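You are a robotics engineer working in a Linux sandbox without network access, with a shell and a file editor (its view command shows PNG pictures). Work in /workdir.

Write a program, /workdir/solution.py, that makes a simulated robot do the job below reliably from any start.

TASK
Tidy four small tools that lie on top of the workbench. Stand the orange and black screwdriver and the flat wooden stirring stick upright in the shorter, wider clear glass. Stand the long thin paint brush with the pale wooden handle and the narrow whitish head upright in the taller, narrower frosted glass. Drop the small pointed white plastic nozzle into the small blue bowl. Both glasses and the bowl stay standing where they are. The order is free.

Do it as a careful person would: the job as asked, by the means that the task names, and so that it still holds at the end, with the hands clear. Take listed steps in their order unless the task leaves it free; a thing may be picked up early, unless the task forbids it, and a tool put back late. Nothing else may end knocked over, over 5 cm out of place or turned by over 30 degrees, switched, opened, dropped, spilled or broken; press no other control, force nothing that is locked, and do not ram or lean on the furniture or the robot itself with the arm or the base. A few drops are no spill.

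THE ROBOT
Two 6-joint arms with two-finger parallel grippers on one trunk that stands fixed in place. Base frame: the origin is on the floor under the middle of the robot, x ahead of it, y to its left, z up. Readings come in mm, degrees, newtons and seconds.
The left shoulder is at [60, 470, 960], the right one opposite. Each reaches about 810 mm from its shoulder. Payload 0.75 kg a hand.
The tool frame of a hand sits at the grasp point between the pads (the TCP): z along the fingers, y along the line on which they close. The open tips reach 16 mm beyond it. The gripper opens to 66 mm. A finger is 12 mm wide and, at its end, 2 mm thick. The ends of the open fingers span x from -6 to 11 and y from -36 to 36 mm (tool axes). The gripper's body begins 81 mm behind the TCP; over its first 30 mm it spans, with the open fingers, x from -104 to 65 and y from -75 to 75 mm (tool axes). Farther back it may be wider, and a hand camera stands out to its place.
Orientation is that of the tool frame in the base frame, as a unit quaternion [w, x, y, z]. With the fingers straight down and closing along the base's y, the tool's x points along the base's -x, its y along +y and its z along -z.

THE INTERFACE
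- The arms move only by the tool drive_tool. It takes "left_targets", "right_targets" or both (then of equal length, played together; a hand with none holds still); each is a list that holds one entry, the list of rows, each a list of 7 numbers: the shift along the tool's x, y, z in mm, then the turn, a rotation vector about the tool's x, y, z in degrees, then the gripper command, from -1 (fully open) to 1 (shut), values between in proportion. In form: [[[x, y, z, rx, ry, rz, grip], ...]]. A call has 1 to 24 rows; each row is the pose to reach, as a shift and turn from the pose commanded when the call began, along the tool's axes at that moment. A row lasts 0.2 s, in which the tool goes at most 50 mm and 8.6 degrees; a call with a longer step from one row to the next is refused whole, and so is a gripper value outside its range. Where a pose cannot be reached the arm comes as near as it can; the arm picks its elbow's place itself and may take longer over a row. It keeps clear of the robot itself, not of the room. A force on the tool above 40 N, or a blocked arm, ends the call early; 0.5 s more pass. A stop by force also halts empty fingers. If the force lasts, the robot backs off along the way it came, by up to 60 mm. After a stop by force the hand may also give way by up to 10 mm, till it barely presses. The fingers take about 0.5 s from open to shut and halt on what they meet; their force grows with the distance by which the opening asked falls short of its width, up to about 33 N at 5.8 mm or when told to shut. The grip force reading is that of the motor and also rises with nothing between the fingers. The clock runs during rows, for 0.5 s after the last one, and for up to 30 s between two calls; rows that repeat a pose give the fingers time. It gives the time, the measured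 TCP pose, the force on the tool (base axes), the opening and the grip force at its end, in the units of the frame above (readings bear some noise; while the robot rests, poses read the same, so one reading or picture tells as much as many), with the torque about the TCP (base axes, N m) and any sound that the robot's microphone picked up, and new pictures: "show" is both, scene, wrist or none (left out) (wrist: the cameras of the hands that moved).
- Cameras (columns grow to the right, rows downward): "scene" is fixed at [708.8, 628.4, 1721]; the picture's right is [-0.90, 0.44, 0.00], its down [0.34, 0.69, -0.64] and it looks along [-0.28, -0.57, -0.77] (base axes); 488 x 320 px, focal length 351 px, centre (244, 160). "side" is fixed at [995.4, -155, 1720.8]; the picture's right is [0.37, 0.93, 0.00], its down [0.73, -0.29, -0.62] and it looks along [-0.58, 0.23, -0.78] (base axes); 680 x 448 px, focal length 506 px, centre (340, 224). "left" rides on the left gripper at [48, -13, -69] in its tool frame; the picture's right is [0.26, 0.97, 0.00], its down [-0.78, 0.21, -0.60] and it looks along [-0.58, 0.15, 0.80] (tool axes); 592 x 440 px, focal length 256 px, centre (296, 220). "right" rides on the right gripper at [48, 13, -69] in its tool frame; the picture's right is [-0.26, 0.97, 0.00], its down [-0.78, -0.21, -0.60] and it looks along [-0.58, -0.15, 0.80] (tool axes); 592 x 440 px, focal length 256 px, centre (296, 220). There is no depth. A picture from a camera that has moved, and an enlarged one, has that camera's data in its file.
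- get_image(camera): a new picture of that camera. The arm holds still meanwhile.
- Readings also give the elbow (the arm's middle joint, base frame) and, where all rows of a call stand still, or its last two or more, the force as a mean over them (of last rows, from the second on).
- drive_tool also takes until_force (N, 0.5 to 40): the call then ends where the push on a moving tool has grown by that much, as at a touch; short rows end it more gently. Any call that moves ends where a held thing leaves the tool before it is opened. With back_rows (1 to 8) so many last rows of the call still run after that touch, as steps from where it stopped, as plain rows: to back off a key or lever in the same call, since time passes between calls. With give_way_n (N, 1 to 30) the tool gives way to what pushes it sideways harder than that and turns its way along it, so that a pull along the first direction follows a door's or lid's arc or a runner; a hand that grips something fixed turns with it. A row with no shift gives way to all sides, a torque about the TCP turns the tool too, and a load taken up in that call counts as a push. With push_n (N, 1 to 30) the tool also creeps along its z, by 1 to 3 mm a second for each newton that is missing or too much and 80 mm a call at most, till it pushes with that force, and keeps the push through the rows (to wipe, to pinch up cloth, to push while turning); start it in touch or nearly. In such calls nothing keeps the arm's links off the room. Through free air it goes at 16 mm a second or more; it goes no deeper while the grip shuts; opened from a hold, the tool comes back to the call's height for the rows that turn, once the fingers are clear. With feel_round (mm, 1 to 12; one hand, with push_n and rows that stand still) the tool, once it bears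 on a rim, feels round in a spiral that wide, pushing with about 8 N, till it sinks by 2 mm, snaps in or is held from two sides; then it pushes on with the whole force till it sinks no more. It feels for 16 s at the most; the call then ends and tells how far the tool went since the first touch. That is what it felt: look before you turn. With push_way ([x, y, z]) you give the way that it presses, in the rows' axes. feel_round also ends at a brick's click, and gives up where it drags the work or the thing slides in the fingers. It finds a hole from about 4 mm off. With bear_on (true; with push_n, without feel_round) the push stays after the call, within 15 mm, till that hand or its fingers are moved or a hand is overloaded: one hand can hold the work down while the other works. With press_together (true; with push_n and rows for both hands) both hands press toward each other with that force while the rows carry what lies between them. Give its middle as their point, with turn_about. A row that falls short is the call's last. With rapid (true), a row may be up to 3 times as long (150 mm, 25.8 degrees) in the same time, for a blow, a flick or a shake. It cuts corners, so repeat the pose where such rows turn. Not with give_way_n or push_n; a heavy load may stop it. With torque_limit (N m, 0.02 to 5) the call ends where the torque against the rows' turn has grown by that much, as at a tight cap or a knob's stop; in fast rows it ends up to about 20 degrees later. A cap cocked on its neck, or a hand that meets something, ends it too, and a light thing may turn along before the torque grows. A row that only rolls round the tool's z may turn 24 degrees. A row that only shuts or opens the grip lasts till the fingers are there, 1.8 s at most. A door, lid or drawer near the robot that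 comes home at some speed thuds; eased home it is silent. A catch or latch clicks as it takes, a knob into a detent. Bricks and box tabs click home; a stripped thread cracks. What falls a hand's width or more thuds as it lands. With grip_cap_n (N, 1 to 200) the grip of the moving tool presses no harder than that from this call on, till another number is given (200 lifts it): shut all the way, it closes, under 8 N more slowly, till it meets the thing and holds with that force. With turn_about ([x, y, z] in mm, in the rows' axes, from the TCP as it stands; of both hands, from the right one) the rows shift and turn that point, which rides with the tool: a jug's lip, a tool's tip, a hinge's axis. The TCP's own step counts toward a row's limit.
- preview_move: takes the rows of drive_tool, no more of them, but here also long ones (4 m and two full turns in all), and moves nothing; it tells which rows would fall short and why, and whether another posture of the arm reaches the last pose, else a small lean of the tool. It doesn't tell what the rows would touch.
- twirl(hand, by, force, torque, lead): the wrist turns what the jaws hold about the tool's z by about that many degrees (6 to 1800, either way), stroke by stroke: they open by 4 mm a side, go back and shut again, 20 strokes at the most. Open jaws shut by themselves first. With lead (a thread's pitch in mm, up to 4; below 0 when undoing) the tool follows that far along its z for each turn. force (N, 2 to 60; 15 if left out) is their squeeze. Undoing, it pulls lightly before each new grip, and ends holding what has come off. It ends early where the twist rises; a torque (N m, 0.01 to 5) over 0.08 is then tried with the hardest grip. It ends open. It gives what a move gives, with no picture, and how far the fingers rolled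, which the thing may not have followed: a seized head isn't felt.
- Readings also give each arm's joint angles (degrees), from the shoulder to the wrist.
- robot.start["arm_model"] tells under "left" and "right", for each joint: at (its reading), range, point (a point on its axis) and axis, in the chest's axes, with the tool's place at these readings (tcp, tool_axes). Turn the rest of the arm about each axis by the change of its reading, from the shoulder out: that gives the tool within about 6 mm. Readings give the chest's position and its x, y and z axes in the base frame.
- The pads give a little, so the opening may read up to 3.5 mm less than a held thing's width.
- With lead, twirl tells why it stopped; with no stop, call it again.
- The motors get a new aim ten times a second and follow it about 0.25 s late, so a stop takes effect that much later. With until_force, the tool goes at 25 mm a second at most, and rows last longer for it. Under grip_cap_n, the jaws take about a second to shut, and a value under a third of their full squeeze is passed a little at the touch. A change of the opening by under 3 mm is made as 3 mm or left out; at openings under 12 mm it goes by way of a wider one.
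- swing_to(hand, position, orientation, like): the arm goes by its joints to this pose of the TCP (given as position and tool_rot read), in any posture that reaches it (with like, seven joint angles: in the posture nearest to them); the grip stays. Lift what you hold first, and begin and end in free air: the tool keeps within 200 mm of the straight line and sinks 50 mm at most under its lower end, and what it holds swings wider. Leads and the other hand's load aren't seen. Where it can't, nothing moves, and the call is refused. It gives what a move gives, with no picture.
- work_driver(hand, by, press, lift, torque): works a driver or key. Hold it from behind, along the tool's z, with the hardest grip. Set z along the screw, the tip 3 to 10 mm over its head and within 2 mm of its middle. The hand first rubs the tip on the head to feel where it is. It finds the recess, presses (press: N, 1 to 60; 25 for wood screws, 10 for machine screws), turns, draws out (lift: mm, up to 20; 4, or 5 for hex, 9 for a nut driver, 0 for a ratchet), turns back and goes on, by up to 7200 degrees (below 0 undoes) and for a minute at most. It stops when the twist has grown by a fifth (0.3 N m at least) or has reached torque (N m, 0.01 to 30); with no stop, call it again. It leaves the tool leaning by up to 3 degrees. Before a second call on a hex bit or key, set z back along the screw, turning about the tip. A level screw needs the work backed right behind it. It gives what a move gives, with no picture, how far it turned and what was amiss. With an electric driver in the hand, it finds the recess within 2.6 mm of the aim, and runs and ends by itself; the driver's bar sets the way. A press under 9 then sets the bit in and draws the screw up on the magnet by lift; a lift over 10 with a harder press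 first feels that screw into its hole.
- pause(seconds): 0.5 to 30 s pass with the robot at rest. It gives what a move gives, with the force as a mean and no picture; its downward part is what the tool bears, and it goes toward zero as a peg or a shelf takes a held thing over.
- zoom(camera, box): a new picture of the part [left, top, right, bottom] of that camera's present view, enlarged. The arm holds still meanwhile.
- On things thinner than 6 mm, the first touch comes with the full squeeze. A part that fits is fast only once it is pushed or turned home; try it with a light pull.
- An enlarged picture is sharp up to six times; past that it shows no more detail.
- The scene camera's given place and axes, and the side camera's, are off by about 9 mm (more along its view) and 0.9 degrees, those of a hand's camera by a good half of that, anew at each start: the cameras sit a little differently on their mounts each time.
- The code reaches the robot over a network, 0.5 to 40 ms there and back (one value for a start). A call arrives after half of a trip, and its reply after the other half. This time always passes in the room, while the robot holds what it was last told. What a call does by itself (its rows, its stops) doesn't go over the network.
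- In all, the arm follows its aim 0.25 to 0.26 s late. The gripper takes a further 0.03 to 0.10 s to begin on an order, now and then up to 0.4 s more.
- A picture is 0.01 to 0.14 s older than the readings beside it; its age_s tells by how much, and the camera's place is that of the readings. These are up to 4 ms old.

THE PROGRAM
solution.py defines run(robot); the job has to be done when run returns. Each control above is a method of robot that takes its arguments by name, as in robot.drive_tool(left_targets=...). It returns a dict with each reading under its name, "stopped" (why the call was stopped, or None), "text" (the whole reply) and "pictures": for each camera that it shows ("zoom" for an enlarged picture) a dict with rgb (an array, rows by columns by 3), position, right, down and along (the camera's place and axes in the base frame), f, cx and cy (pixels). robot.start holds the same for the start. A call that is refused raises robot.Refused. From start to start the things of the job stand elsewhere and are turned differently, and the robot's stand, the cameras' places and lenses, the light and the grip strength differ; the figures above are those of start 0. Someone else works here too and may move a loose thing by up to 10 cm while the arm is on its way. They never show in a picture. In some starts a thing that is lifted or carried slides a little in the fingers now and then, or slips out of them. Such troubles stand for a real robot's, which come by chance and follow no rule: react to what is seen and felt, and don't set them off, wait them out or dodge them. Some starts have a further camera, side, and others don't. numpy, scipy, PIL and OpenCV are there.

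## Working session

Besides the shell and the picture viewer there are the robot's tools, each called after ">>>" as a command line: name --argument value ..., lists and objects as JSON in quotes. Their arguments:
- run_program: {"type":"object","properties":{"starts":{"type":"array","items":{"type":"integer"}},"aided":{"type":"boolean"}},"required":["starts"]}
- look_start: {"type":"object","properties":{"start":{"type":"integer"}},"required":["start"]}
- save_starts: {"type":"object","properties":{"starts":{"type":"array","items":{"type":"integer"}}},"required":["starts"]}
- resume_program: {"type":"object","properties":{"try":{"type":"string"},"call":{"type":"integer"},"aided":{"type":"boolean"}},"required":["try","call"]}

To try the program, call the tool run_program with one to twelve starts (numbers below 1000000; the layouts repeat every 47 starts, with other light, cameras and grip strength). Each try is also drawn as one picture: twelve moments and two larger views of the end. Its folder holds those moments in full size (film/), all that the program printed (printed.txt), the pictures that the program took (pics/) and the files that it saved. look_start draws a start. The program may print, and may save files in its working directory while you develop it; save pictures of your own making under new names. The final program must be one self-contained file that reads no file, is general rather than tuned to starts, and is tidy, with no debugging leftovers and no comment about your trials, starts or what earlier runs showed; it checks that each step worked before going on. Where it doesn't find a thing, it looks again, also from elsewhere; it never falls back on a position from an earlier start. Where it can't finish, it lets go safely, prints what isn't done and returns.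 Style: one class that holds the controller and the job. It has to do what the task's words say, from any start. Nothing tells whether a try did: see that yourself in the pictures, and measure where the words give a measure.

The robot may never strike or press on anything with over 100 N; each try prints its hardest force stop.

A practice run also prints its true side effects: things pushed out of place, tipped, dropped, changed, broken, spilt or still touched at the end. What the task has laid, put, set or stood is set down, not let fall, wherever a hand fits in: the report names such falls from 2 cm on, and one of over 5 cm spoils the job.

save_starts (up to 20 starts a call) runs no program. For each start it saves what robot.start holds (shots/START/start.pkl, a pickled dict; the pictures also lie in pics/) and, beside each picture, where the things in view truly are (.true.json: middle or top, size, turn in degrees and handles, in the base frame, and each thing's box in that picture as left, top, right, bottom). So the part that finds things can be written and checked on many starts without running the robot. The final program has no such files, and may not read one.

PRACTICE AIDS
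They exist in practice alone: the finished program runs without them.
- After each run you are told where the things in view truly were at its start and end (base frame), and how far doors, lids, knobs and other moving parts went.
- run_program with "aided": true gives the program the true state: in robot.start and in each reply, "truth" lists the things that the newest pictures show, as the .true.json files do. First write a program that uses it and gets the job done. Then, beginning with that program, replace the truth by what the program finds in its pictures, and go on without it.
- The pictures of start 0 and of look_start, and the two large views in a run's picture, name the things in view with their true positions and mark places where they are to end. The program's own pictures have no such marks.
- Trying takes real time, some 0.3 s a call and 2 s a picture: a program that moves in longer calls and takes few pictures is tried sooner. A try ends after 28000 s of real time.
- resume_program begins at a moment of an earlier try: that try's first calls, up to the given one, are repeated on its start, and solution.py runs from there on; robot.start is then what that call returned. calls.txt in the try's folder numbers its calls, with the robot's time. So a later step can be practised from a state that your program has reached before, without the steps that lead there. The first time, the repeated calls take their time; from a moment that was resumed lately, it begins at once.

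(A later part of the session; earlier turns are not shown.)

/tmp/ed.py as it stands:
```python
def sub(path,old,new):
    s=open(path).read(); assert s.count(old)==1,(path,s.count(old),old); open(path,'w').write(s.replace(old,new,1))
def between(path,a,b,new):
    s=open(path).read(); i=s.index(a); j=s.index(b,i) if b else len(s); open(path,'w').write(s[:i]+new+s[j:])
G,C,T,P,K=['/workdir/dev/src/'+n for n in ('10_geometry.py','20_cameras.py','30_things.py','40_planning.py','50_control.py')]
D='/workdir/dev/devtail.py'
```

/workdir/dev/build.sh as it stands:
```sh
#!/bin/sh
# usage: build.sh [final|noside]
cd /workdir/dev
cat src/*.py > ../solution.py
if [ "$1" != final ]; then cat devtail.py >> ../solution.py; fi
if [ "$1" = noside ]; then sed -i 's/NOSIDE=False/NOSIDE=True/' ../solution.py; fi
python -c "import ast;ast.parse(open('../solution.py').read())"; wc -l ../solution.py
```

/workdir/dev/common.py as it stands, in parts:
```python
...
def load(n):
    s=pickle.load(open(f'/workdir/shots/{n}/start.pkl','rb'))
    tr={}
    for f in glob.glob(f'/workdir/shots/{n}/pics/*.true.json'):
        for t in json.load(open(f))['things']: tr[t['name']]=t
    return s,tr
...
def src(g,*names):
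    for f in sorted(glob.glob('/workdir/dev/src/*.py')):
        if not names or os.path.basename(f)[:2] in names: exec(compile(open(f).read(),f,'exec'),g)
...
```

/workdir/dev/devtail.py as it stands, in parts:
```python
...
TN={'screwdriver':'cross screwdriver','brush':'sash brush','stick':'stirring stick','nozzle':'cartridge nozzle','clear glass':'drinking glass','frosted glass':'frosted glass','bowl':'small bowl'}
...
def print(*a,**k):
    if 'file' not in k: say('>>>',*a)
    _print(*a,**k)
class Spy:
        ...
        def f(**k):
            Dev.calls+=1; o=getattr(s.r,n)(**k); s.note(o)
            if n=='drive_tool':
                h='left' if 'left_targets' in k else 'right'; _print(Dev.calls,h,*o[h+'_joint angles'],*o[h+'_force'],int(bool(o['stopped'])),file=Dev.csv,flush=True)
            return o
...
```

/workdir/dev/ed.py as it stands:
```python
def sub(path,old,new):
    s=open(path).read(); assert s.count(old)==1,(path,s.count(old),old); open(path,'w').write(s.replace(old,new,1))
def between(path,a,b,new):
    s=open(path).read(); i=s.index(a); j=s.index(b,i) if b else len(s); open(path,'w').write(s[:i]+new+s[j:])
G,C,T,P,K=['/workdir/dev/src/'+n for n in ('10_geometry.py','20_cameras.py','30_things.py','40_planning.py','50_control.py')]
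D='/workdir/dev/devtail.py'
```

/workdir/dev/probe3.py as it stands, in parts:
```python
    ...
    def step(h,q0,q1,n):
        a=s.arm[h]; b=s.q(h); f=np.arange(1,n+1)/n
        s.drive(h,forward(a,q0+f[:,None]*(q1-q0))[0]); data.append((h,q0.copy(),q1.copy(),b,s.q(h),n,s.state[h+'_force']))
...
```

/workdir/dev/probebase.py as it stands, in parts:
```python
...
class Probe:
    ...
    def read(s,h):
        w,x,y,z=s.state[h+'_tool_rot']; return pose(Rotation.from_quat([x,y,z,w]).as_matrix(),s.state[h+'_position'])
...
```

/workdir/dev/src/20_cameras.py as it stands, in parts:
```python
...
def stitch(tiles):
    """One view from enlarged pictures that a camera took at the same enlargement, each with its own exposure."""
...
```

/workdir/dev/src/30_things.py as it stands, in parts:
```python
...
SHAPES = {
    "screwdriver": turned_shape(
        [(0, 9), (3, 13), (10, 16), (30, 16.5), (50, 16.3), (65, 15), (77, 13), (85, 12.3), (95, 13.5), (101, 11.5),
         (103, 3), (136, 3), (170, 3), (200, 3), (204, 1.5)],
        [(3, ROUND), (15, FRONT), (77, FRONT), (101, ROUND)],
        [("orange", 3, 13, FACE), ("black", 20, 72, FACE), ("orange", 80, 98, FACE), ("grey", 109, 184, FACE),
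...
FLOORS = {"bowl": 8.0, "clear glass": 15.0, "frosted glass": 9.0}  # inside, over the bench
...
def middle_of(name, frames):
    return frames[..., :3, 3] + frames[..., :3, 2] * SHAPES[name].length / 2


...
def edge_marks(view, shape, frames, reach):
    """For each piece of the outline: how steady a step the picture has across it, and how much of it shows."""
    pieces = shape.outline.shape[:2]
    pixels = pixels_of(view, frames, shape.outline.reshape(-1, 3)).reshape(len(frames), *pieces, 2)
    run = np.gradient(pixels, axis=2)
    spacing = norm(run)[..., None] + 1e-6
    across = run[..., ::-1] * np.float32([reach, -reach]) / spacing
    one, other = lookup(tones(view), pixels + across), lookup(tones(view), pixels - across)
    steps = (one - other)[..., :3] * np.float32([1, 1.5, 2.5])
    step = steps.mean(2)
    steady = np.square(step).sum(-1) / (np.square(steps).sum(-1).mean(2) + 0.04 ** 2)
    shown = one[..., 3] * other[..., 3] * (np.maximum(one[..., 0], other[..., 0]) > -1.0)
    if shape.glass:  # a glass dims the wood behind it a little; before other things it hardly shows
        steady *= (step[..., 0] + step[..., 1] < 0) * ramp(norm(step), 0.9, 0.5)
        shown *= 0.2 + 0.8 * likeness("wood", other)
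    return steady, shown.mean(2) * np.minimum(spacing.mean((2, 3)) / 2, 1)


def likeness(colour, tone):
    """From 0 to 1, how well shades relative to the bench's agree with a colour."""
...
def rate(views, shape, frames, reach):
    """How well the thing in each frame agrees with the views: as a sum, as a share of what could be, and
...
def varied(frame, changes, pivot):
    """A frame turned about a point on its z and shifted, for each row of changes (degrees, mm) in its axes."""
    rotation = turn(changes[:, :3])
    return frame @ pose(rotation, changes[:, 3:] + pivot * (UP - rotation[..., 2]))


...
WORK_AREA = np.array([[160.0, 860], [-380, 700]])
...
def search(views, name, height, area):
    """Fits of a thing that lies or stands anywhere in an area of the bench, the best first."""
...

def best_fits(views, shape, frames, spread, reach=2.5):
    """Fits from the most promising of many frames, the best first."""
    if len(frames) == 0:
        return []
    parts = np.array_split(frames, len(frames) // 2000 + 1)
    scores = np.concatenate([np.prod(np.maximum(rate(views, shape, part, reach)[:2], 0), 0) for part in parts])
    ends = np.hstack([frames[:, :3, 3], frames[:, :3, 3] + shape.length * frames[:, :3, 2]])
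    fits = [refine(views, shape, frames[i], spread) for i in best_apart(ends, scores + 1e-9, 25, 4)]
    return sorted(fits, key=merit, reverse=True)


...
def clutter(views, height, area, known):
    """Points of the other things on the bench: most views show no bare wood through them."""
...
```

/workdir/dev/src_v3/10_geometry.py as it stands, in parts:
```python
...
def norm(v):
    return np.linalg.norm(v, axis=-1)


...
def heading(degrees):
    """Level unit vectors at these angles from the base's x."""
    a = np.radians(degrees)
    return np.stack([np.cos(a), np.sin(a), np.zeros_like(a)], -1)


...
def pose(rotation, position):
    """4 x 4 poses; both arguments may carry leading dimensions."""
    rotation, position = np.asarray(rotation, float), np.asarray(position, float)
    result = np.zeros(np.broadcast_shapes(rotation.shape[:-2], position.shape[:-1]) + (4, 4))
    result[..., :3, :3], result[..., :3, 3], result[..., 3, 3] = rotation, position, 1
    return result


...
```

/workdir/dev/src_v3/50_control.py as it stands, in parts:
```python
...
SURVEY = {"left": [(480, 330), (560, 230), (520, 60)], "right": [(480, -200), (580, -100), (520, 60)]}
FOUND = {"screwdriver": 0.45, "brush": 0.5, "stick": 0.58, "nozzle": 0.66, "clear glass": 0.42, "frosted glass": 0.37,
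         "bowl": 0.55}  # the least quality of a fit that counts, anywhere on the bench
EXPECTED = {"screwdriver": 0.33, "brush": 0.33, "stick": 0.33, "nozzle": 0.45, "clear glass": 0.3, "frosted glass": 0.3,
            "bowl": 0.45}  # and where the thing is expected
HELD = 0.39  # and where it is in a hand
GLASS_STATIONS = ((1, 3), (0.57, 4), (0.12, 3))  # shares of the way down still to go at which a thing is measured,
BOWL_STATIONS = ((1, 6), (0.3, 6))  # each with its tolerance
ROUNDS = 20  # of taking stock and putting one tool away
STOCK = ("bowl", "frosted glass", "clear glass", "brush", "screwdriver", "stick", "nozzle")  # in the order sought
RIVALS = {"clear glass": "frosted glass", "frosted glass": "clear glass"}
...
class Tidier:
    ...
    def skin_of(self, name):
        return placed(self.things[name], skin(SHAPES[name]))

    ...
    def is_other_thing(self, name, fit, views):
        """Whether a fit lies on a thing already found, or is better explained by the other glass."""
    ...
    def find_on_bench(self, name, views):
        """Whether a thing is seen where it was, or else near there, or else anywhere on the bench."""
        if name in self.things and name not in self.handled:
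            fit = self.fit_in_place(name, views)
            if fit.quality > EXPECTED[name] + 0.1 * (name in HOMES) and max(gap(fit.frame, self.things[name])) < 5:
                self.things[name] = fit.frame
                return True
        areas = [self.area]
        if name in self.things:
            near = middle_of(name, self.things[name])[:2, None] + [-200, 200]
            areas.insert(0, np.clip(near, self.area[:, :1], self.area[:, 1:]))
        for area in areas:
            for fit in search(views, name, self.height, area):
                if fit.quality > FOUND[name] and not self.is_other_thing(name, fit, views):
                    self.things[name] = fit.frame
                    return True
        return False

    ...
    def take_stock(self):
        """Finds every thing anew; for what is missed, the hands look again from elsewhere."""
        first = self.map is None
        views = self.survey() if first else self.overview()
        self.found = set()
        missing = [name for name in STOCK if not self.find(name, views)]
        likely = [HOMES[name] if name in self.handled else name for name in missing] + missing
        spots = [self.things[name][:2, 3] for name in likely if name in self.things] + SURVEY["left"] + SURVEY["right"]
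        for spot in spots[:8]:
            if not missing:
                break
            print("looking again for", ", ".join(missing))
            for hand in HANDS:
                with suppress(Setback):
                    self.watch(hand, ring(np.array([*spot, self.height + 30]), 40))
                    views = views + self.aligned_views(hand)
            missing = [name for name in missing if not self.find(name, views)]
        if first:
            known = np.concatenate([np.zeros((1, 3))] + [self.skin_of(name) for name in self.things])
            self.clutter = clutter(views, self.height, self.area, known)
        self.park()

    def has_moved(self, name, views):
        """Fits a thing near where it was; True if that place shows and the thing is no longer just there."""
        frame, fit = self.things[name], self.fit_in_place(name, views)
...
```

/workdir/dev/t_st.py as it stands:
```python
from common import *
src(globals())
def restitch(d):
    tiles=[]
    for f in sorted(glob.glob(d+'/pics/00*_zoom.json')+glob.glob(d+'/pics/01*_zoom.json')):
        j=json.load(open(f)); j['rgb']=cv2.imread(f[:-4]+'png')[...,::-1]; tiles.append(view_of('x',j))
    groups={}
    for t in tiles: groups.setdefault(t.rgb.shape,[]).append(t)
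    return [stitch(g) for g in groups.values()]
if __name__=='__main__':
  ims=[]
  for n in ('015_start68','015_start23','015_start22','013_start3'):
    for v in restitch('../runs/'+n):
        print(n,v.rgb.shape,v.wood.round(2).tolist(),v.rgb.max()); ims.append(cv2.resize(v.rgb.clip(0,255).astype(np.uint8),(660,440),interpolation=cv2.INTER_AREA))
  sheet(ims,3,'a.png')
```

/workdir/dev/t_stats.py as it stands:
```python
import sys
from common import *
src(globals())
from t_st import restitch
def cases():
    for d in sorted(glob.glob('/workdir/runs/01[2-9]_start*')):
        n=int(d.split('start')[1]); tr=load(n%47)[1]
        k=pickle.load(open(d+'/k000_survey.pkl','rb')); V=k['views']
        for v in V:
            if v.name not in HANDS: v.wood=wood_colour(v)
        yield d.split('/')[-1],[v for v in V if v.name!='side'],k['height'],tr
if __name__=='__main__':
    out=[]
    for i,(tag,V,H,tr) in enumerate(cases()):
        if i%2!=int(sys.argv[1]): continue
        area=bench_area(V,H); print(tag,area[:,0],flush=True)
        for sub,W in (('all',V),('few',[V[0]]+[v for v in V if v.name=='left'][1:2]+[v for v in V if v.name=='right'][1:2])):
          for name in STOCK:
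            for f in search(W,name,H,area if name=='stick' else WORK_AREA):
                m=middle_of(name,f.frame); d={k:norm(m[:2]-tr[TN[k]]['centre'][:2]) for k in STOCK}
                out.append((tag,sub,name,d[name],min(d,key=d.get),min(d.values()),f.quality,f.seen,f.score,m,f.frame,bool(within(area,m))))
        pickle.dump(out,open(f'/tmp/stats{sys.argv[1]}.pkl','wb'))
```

View /workdir/dev/a.png

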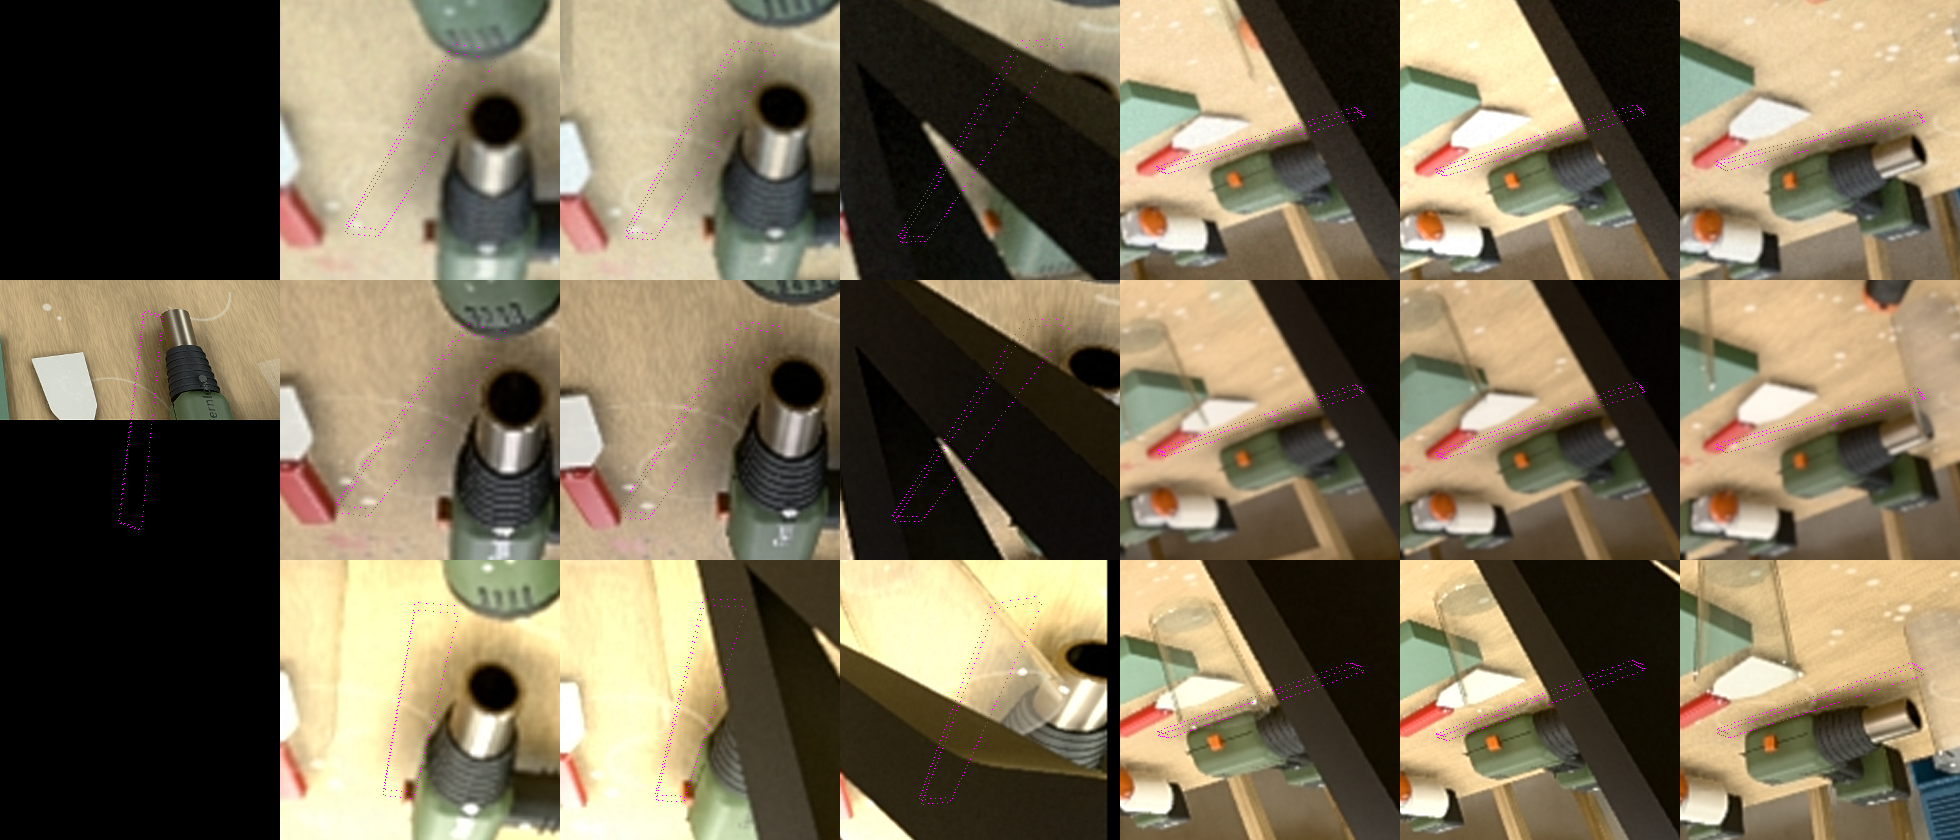

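```bash
cd /workdir/dev && cat > t_stats4.py <<'E'
from t_stats import *
R=pickle.load(open('/tmp/stats0.pkl','rb'))+pickle.load(open('/tmp/stats1.pkl','rb'))
out=[]
for tag,V,H,tr in cases():
    for r in R:
        if r[0]!=tag or not r[11]: continue
        W=V if r[1]=='all' else [V[0]]+[v for v in V if v.name=='left'][1:2]+[v for v in V if v.name=='right'][1:2]
        name,F=r[2],r[10]
        ch=np.array([[0,0,0,0,0,0],[0,0,0,0,7,0],[0,0,0,0,-7,0]]+(name in FLOORS)*[[0,0,0,7,0,0],[0,0,0,-7,0,0]],float)
        s,q,seen=rate(W,SHAPES[name],varied(F,ch,0),1.2)
        out.append(r+(q[0]-q[1:].mean(),))
pickle.dump(out,open('/tmp/stats4.pkl','wb'))
E
cat > t_stats5.py <<'E'
from common import *
src(globals())
R=pickle.load(open('/tmp/stats4.pkl','rb'))
for name in STOCK[1:]:
  for lab,fn in (('q',lambda r:r[6]-.25/r[7]),('d',lambda r:r[12]-.25/r[7]),('m',lambda r:(r[6]+r[12])/2-.25/r[7])):
    best={}
    for r in R:
        if r[2]==name and r[3]<10: best[r[:2]]=max(best.get(r[:2],(-9,0)),(fn(r),r[7]))
    T=sorted((b,t[0][9:]) for t,b in best.items())[:6]
    F=sorted([(fn(r),r[7],r[0][9:],r[4][:5] if r[5]<40 else '') for r in R if r[2]==name and r[3]>90 and not (name in RIVALS and r[4] in RIVALS and r[5]<40)],key=lambda x:-x[0])[:6]
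    print(name[:7],lab,'T',' '.join('%.0f/%.1f(%s)'%(a[0]*100,a[1],t) for a,t in T),' F',' '.join('%.0f/%.1f(%s%s)'%(a*100,b,c,d) for a,b,c,d in F))
E
OMP_NUM_THREADS=1 python t_stats4.py && python t_stats5.py
```

```text
frosted q T 29/1.4(3) 33/3.2(22) 33/3.6(23) 34/1.7(22) 36/1.5(14) 36/1.5(15)  F 24/2.5(22) 22/2.0(11) 22/3.0(62) 20/1.7(13) 20/1.2(22) 19/1.6(13)
frosted d T 13/3.2(22) 18/1.5(14) 18/2.9(20) 18/1.5(15) 19/1.7(22) 20/1.4(3)  F 4/2.4(7) 3/2.1(0) 1/2.5(3) 1/2.4(3) 0/2.4(18) -0/1.4(2screw)
frosted m T 23/3.2(22) 25/1.4(3) 27/3.6(23) 27/1.7(22) 27/1.5(14) 27/1.5(15)  F 12/2.5(22) 10/3.0(62) 9/2.5(8) 9/2.4(3) 9/2.5(3) 8/2.1(0)
clear g q T 19/1.7(23) 23/0.8(11) 24/3.8(23) 25/0.9(63) 29/0.8(8) 30/0.9(16)  F 29/1.6(13) 24/2.5(51) 24/2.3(15) 24/2.0(4) 24/1.9(11) 23/2.2(2)
clear g d T 10/0.9(16) 11/1.7(23) 14/0.8(19) 18/3.8(23) 21/1.3(2) 26/0.8(103)  F 5/2.5(18) 3/1.1(103) -0/2.3(9) -0/2.3(14) -1/2.2(2) -1/1.8(20)
clear g m T 15/1.7(23) 20/0.9(16) 21/3.8(23) 24/0.8(19) 25/0.8(11) 27/1.3(2)  F 11/2.5(51) 11/2.2(2) 11/2.3(15) 10/2.6(62) 10/2.8(62) 10/2.0(21)
brush q T 52/1.7(17) 52/1.7(11) 53/1.8(3) 53/1.7(0) 54/1.9(23) 54/1.9(6)  F 38/3.8(23) 35/4.1(23) 32/4.7(3) 23/2.2(14) 20/2.1(14)
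brush d T 19/1.7(51) 20/1.9(23) 21/1.9(8) 23/1.9(20) 23/1.7(4) 24/1.9(12)  F 0/4.1(23) 0/4.7(3) -2/3.8(23) -4/2.2(14) -6/2.1(14)
brush m T 37/1.9(23) 37/1.7(51) 38/1.7(4) 39/1.7(17) 39/1.9(8) 39/1.7(11)  F 18/3.8(23) 18/4.1(23) 16/4.7(3) 10/2.2(14) 7/2.1(14)
screwdr q T 27/1.9(22) 33/1.3(68) 34/1.8(20) 36/4.1(22) 42/1.1(11) 42/1.5(4)  F 40/2.0(5) 36/2.7(7) 36/1.6(56) 35/2.0(5) 35/2.0(5) 34/1.5(7)
screwdr d T 12/1.9(22) 14/1.7(0) 14/1.6(56) 15/1.3(68) 17/4.1(22) 20/1.1(11)  F 13/2.7(6) 12/2.8(7) 12/2.7(7) 10/1.5(6) 10/2.7(14) 10/1.5(7)
screwdr m T 19/1.9(22) 24/1.3(68) 27/4.1(22) 30/1.6(56) 30/1.8(20) 31/1.1(11)  F 24/2.7(7) 22/2.8(7) 22/1.5(7) 21/2.0(5) 20/3.2(17) 20/5.6(25)
stick q T 47/1.3(21) 48/1.6(6) 48/1.6(14) 49/1.7(18) 49/1.5(12) 50/1.6(61)  F 51/2.9(11) 48/3.1(23) 48/3.6(51) 47/3.0(11) 47/4.0(103) 47/3.0(23)
stick d T 25/1.7(25) 27/1.6(6) 28/1.4(13) 29/1.4(63) 31/1.5(11) 32/1.6(20)  F 8/2.9(68brush) 8/1.6(21brush) 8/1.4(63) 7/1.9(18) 7/2.7(6brush) 7/2.8(20brush)
stick m T 37/1.6(6) 37/1.7(25) 40/1.4(13) 40/1.4(63) 40/1.6(14) 41/1.7(18)  F 26/3.1(23) 25/3.5(19) 24/2.9(11) 24/3.4(8) 24/4.0(103) 23/4.1(62)
nozzle q T 65/2.1(103) 71/2.8(6) 72/2.8(9) 73/3.2(23) 74/2.0(5) 74/6.9(6)  F 62/1.5(9) 59/1.6(9) 59/1.5(103) 55/5.8(6) 55/6.6(10) 53/5.8(8)
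nozzle d T 52/2.9(13) 53/3.2(23) 53/8.2(4) 58/2.9(11) 60/2.8(6) 60/6.9(6)  F 40/5.7(21) 39/2.9(21) 36/5.8(25) 34/5.8(6) 34/5.3(68) 33/3.3(56)
nozzle m T 63/3.2(23) 64/2.1(103) 66/2.9(13) 66/2.8(6) 66/8.2(4) 67/6.9(6)  F 46/5.7(21) 45/5.8(6) 44/5.8(25) 43/6.6(10) 42/5.3(68) 42/1.5(9)
```

```bash
cd /workdir/dev && python - <<'E'
from ed import *
sub(T,'''def best_fits(views''','''def certainty(views, shape, fit):
    """A fit's quality, less for few views and for soft shading that would fit a little to the side as well."""
    shifts = 7 * heading(np.array([90.0, 270, 0, 180] if shape.glass else [90.0, 270]))
    aside = rate(views, shape, fit.frame @ pose(np.eye(3), shifts), 1.2)[1].mean()
    return fit.quality - 0.5 * aside - 0.25 / max(fit.seen, 0.1)


def best_fits(views''')
between(K,'FOUND = {','HELD =','''EXPECTED = {"screwdriver": 0.33, "brush": 0.33, "stick": 0.33, "nozzle": 0.45, "clear glass": 0.3, "frosted glass": 0.3,
            "bowl": 0.45}  # the least quality of a fit that counts where the thing is expected
CERTAIN = {"screwdriver": 0.24, "brush": 0.27, "stick": 0.31, "nozzle": 0.54, "clear glass": 0.17,
           "frosted glass": 0.17, "bowl": 0.35}  # the least certainty of one elsewhere on the bench
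GOOD = {"screwdriver": 0.45, "brush": 0.5, "stick": 0.58, "nozzle": 0.66}  # a quality that calls for no more search
''')
sub(K,"HELD = 0.39  # and where it is in a hand","HELD = 0.39  # the least quality of a fit in a hand")
sub(K,"if fit.quality > FOUND[name] and not self.is_other_thing(name, fit, views):","if certainty(views, SHAPES[name], fit) > CERTAIN[name] and not self.is_other_thing(name, fit, views):")
s=open(K).read().replace('FOUND[','GOOD['); open(K,'w').write(s)
E
cat > t_stats6.py <<'E'
import sys
from t_stats import *
R=pickle.load(open('/tmp/stats4.pkl','rb'))
S=open('src/30_things.py').read()
old='steady *= (step[..., 0] + step[..., 1] < 0)'
variants={'now':S,'min':S.replace(old,'steady *= (step[..., 0] + np.minimum(step[..., 1], 0) < 0)'),
 'sat':S.replace('shown *= 0.2 + 0.8 * likeness("wood", other)','shown *= 0.2 + 0.8 * likeness("wood", other) * ((other[...,0]+view.wood[0]<5.42)|(view.rgb.dtype!=np.uint8))')}
CS=list(cases())
for lab,code in variants.items():
    exec(code,globals()); rows=[]
    for tag,V,H,tr in CS:
        for r in R:
            if r[0]!=tag or r[2] not in FLOORS: continue
            W=V if r[1]=='all' else [V[0]]+[v for v in V if v.name=='left'][1:2]+[v for v in V if v.name=='right'][1:2]
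            s,q,seen=rate(W,SHAPES[r[2]],r[10][None],1.2); rows.append(r+(certainty(W,SHAPES[r[2]],Record(frame=r[10],quality=q[0],seen=seen[0])),))
        for v in V: v.cache={}
    for name in FLOORS:
        best={}
        for r in rows:
            if r[2]==name and r[3]<10: best[r[:2]]=max(best.get(r[:2],(-9,0)),(r[-1],r[7]))
        Tt=sorted((b,t[0][9:]) for t,b in best.items())
        F=sorted([(r[-1],r[7],r[0][9:]) for r in rows if r[2]==name and r[3]>90 and not (name in RIVALS and r[4] in RIVALS and r[5]<40)],key=lambda x:-x[0])[:6]
        print(name[:7],lab,'T',' '.join('%.0f/%.1f(%s)'%(a[0]*100,a[1],t) for a,t in Tt[:6]),'mean %.2f'%np.mean([a[0] for a,t in Tt]),' F',' '.join('%.0f/%.1f(%s)'%(a*100,b,c) for a,b,c in F))
E
OMP_NUM_THREADS=1 python t_stats6.py
```

```text
bowl now T 33/2.1(6) 36/2.0(13) 37/2.1(0) 37/1.9(2) 38/2.0(68) 38/2.2(22) mean 0.43  F 
clear g now T 15/1.7(23) 20/0.9(16) 21/3.8(23) 24/0.8(19) 25/0.8(11) 27/1.3(2) mean 0.46  F 11/2.5(51) 11/2.2(2) 11/2.3(15) 10/2.6(62) 10/2.8(62) 10/2.0(21)
frosted now T 23/3.2(22) 25/1.4(3) 27/3.6(23) 27/1.7(22) 27/1.5(14) 27/1.5(15) mean 0.38  F 12/2.5(22) 10/3.0(62) 9/2.5(8) 9/2.4(3) 9/2.5(3) 8/2.1(0)
bowl min T 33/2.1(6) 36/2.0(13) 37/2.1(0) 37/1.9(2) 38/2.0(68) 38/2.2(22) mean 0.43  F 
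clear g min T 20/0.9(16) 23/0.8(19) 24/0.8(11) 26/0.9(63) 29/0.8(8) 31/0.8(103) mean 0.47  F 13/2.2(2) 11/2.5(51) 11/2.3(15) 10/1.6(13) 10/2.0(63) 10/2.4(2)
frosted min T 23/3.2(22) 26/1.4(3) 26/1.5(14) 26/1.7(22) 27/1.5(15) 30/2.9(20) mean 0.38  F 13/3.0(62) 12/2.5(22) 11/2.4(3) 10/2.3(2) 10/2.5(3) 9/2.5(8)
bowl sat T 33/2.1(6) 36/2.0(13) 37/2.1(0) 37/1.9(2) 38/2.0(68) 38/2.2(22) mean 0.43  F 
clear g sat T 20/0.9(16) 22/1.7(23) 24/0.8(19) 25/0.8(11) 27/1.3(2) 28/0.9(63) mean 0.46  F 11/2.5(51) 11/2.2(2) 11/2.3(15) 10/2.6(62) 10/2.5(18) 10/2.8(62)
frosted sat T 23/3.2(22) 26/1.4(3) 26/1.5(14) 27/1.7(22) 27/1.5(15) 28/3.6(23) mean 0.38  F 12/2.5(22) 10/3.0(62) 10/2.4(3) 10/2.5(8) 9/2.5(3) 8/2.1(0)
```

```bash
cd /workdir/dev && python - <<'E'
from ed import *
sub(T,'steady *= (step[..., 0] + step[..., 1] < 0)','steady *= (step[..., 0] + np.minimum(step[..., 1], 0) < 0)')
sub(K,'"bowl": 0.35}','"bowl": 0.25}')
E
cat > t_stats7.py <<'E'
from t_stats import *
R=pickle.load(open('/tmp/stats0.pkl','rb'))+pickle.load(open('/tmp/stats1.pkl','rb'))
F={}
for tag,V,H,tr in cases():
    few=[V[0]]+[v for v in V if v.name=='left'][1:2]+[v for v in V if v.name=='right'][1:2]
    for r in R:
        if r[0]!=tag or r[11]: continue
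        F.setdefault(r[2],[]).append((round(certainty(V if r[1]=='all' else few,SHAPES[r[2]],Record(frame=r[10],quality=r[6],seen=r[7])),2),tag[9:],r[9][:2].round().tolist()))
    for W in (V,few):
      for f in search(W,'stick',H,WORK_AREA):
        m=middle_of('stick',f.frame); d=norm(m[:2]-tr[TN['stick']]['centre'][:2])
        F.setdefault('stick'+('T' if d<12 else 'F' if d>90 else 'x'),[]).append((round(certainty(W,SHAPES['stick'],f),2),tag[9:],m[:2].round().tolist()))
for k,v in F.items(): print(k,[(float(a),b,c) for a,b,c in sorted(v,reverse=k!='stickT')[:5]])
E
OMP_NUM_THREADS=1 python t_stats7.py
```

```text
frosted glass [(0.06, '12', [806.0, -270.0]), (0.05, '56', [851.0, -257.0]), (-0.03, '15', [766.0, -359.0]), (-0.03, '12', [671.0, -275.0]), (-0.04, '25', [834.0, -250.0])]
stickT [(0.37, '25', [471.0, 39.0]), (0.37, '25', [471.0, 39.0]), (0.37, '6', [536.0, 5.0]), (0.39, '68', [376.0, -14.0]), (0.4, '13', [522.0, -6.0])]
stickF [(0.4, '4', [758.0, -289.0]), (0.39, '4', [708.0, -289.0]), (0.39, '4', [614.0, -290.0]), (0.32, '18', [246.0, 285.0]), (0.3, '18', [245.0, 412.0])]
stickx [(0.36, '21', [329.0, -17.0]), (0.27, '16', [479.0, -35.0]), (0.25, '8', [444.0, -60.0]), (0.21, '16', [478.0, -35.0]), (0.13, '23', [501.0, -34.0])]
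brush [(0.17, '17', [868.0, 221.0]), (0.16, '4', [861.0, 201.0]), (0.16, '3', [875.0, 219.0]), (0.16, '3', [871.0, 218.0]), (0.13, '3', [862.0, 195.0])]
screwdriver [(0.06, '5', [199.0, 140.0]), (0.01, '13', [907.0, -320.0]), (0.01, '13', [824.0, -333.0]), (-0.01, '6', [723.0, 698.0]), (-0.05, '13', [721.0, -320.0])]
clear glass [(0.0, '6', [275.0, -108.0]), (-0.0, '25', [835.0, -246.0]), (-0.04, '25', [811.0, -275.0]), (-0.04, '12', [625.0, -271.0]), (-0.05, '17', [742.0, -309.0])]
stick [(0.14, '12', [859.0, 388.0])]
```

```bash
cd /workdir/dev && python - <<'E'
from ed import *
sub(K,'''        areas = [self.area]
''','''        areas = [self.area] + [WORK_AREA] * (name != "stick")  # the bench's edge would pass for a stick
''')
sub(K,'''        first = self.map is None
''','''        first, unknown = self.map is None, set(STOCK) - set(self.things)
''')
sub(K,'''            self.clutter = clutter(views, self.height, self.area, known)
''','''            self.clutter = clutter(views, self.height, self.area, known)
        else:
            for name in unknown & self.found:  # it has passed for clutter so far
                self.clutter = self.clutter[cKDTree(self.skin_of(name)[:, :2]).query(self.clutter[:, :2])[0] > 12]
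''')
E
for d in ../runs/01[2-5]_start*; do echo -n "$(basename $d): "; for n in screwdriver stick brush; do grep "find $n True done" $d/dev.log | tail -1 | sed 's/.*true \[[^]]*\] tilt \([0-9]*\).*/\1/' | tr '\n' ' '; done; echo -n "| "; done
```

```text
012_start1: 93 98 8 | 012_start21: 92 103 9 | 012_start4: 93 101 8 | 012_start5: 93 101 9 | 013_start0: 93 101 8 | 013_start10: 93 103 9 | 013_start11: 93 101 10 | 013_start12: 93 102 9 | 013_start2: 93 100 9 | 013_start3: 93 100 9 | 013_start6: 93 100 10 | 013_start7: 93 104 9 | 013_start8: 93 99 9 | 013_start9: 93 99 9 | 014_start13: 93 103 9 | 014_start14: 93 102 9 | 014_start15: 92 101 9 | 014_start16: 93 103 9 | 014_start17: 92 103 7 | 014_start18: 93 98 9 | 014_start51: 93 103 8 | 014_start56: 93 101 10 | 015_start103: 91 100 9 | 015_start19: 93 102 8 | 015_start20: 93 101 11 | 015_start22: 93 101 10 | 015_start23: 93 97 8 | 015_start25: 91 103 9 | 015_start61: 93 102 9 | 015_start62: 93 103 9 | 015_start63: 93 104 9 | 015_start68: 92 104 9 | 
```

```bash
cd /workdir/dev
./build.sh
```

```text
1754 ../solution.py
```

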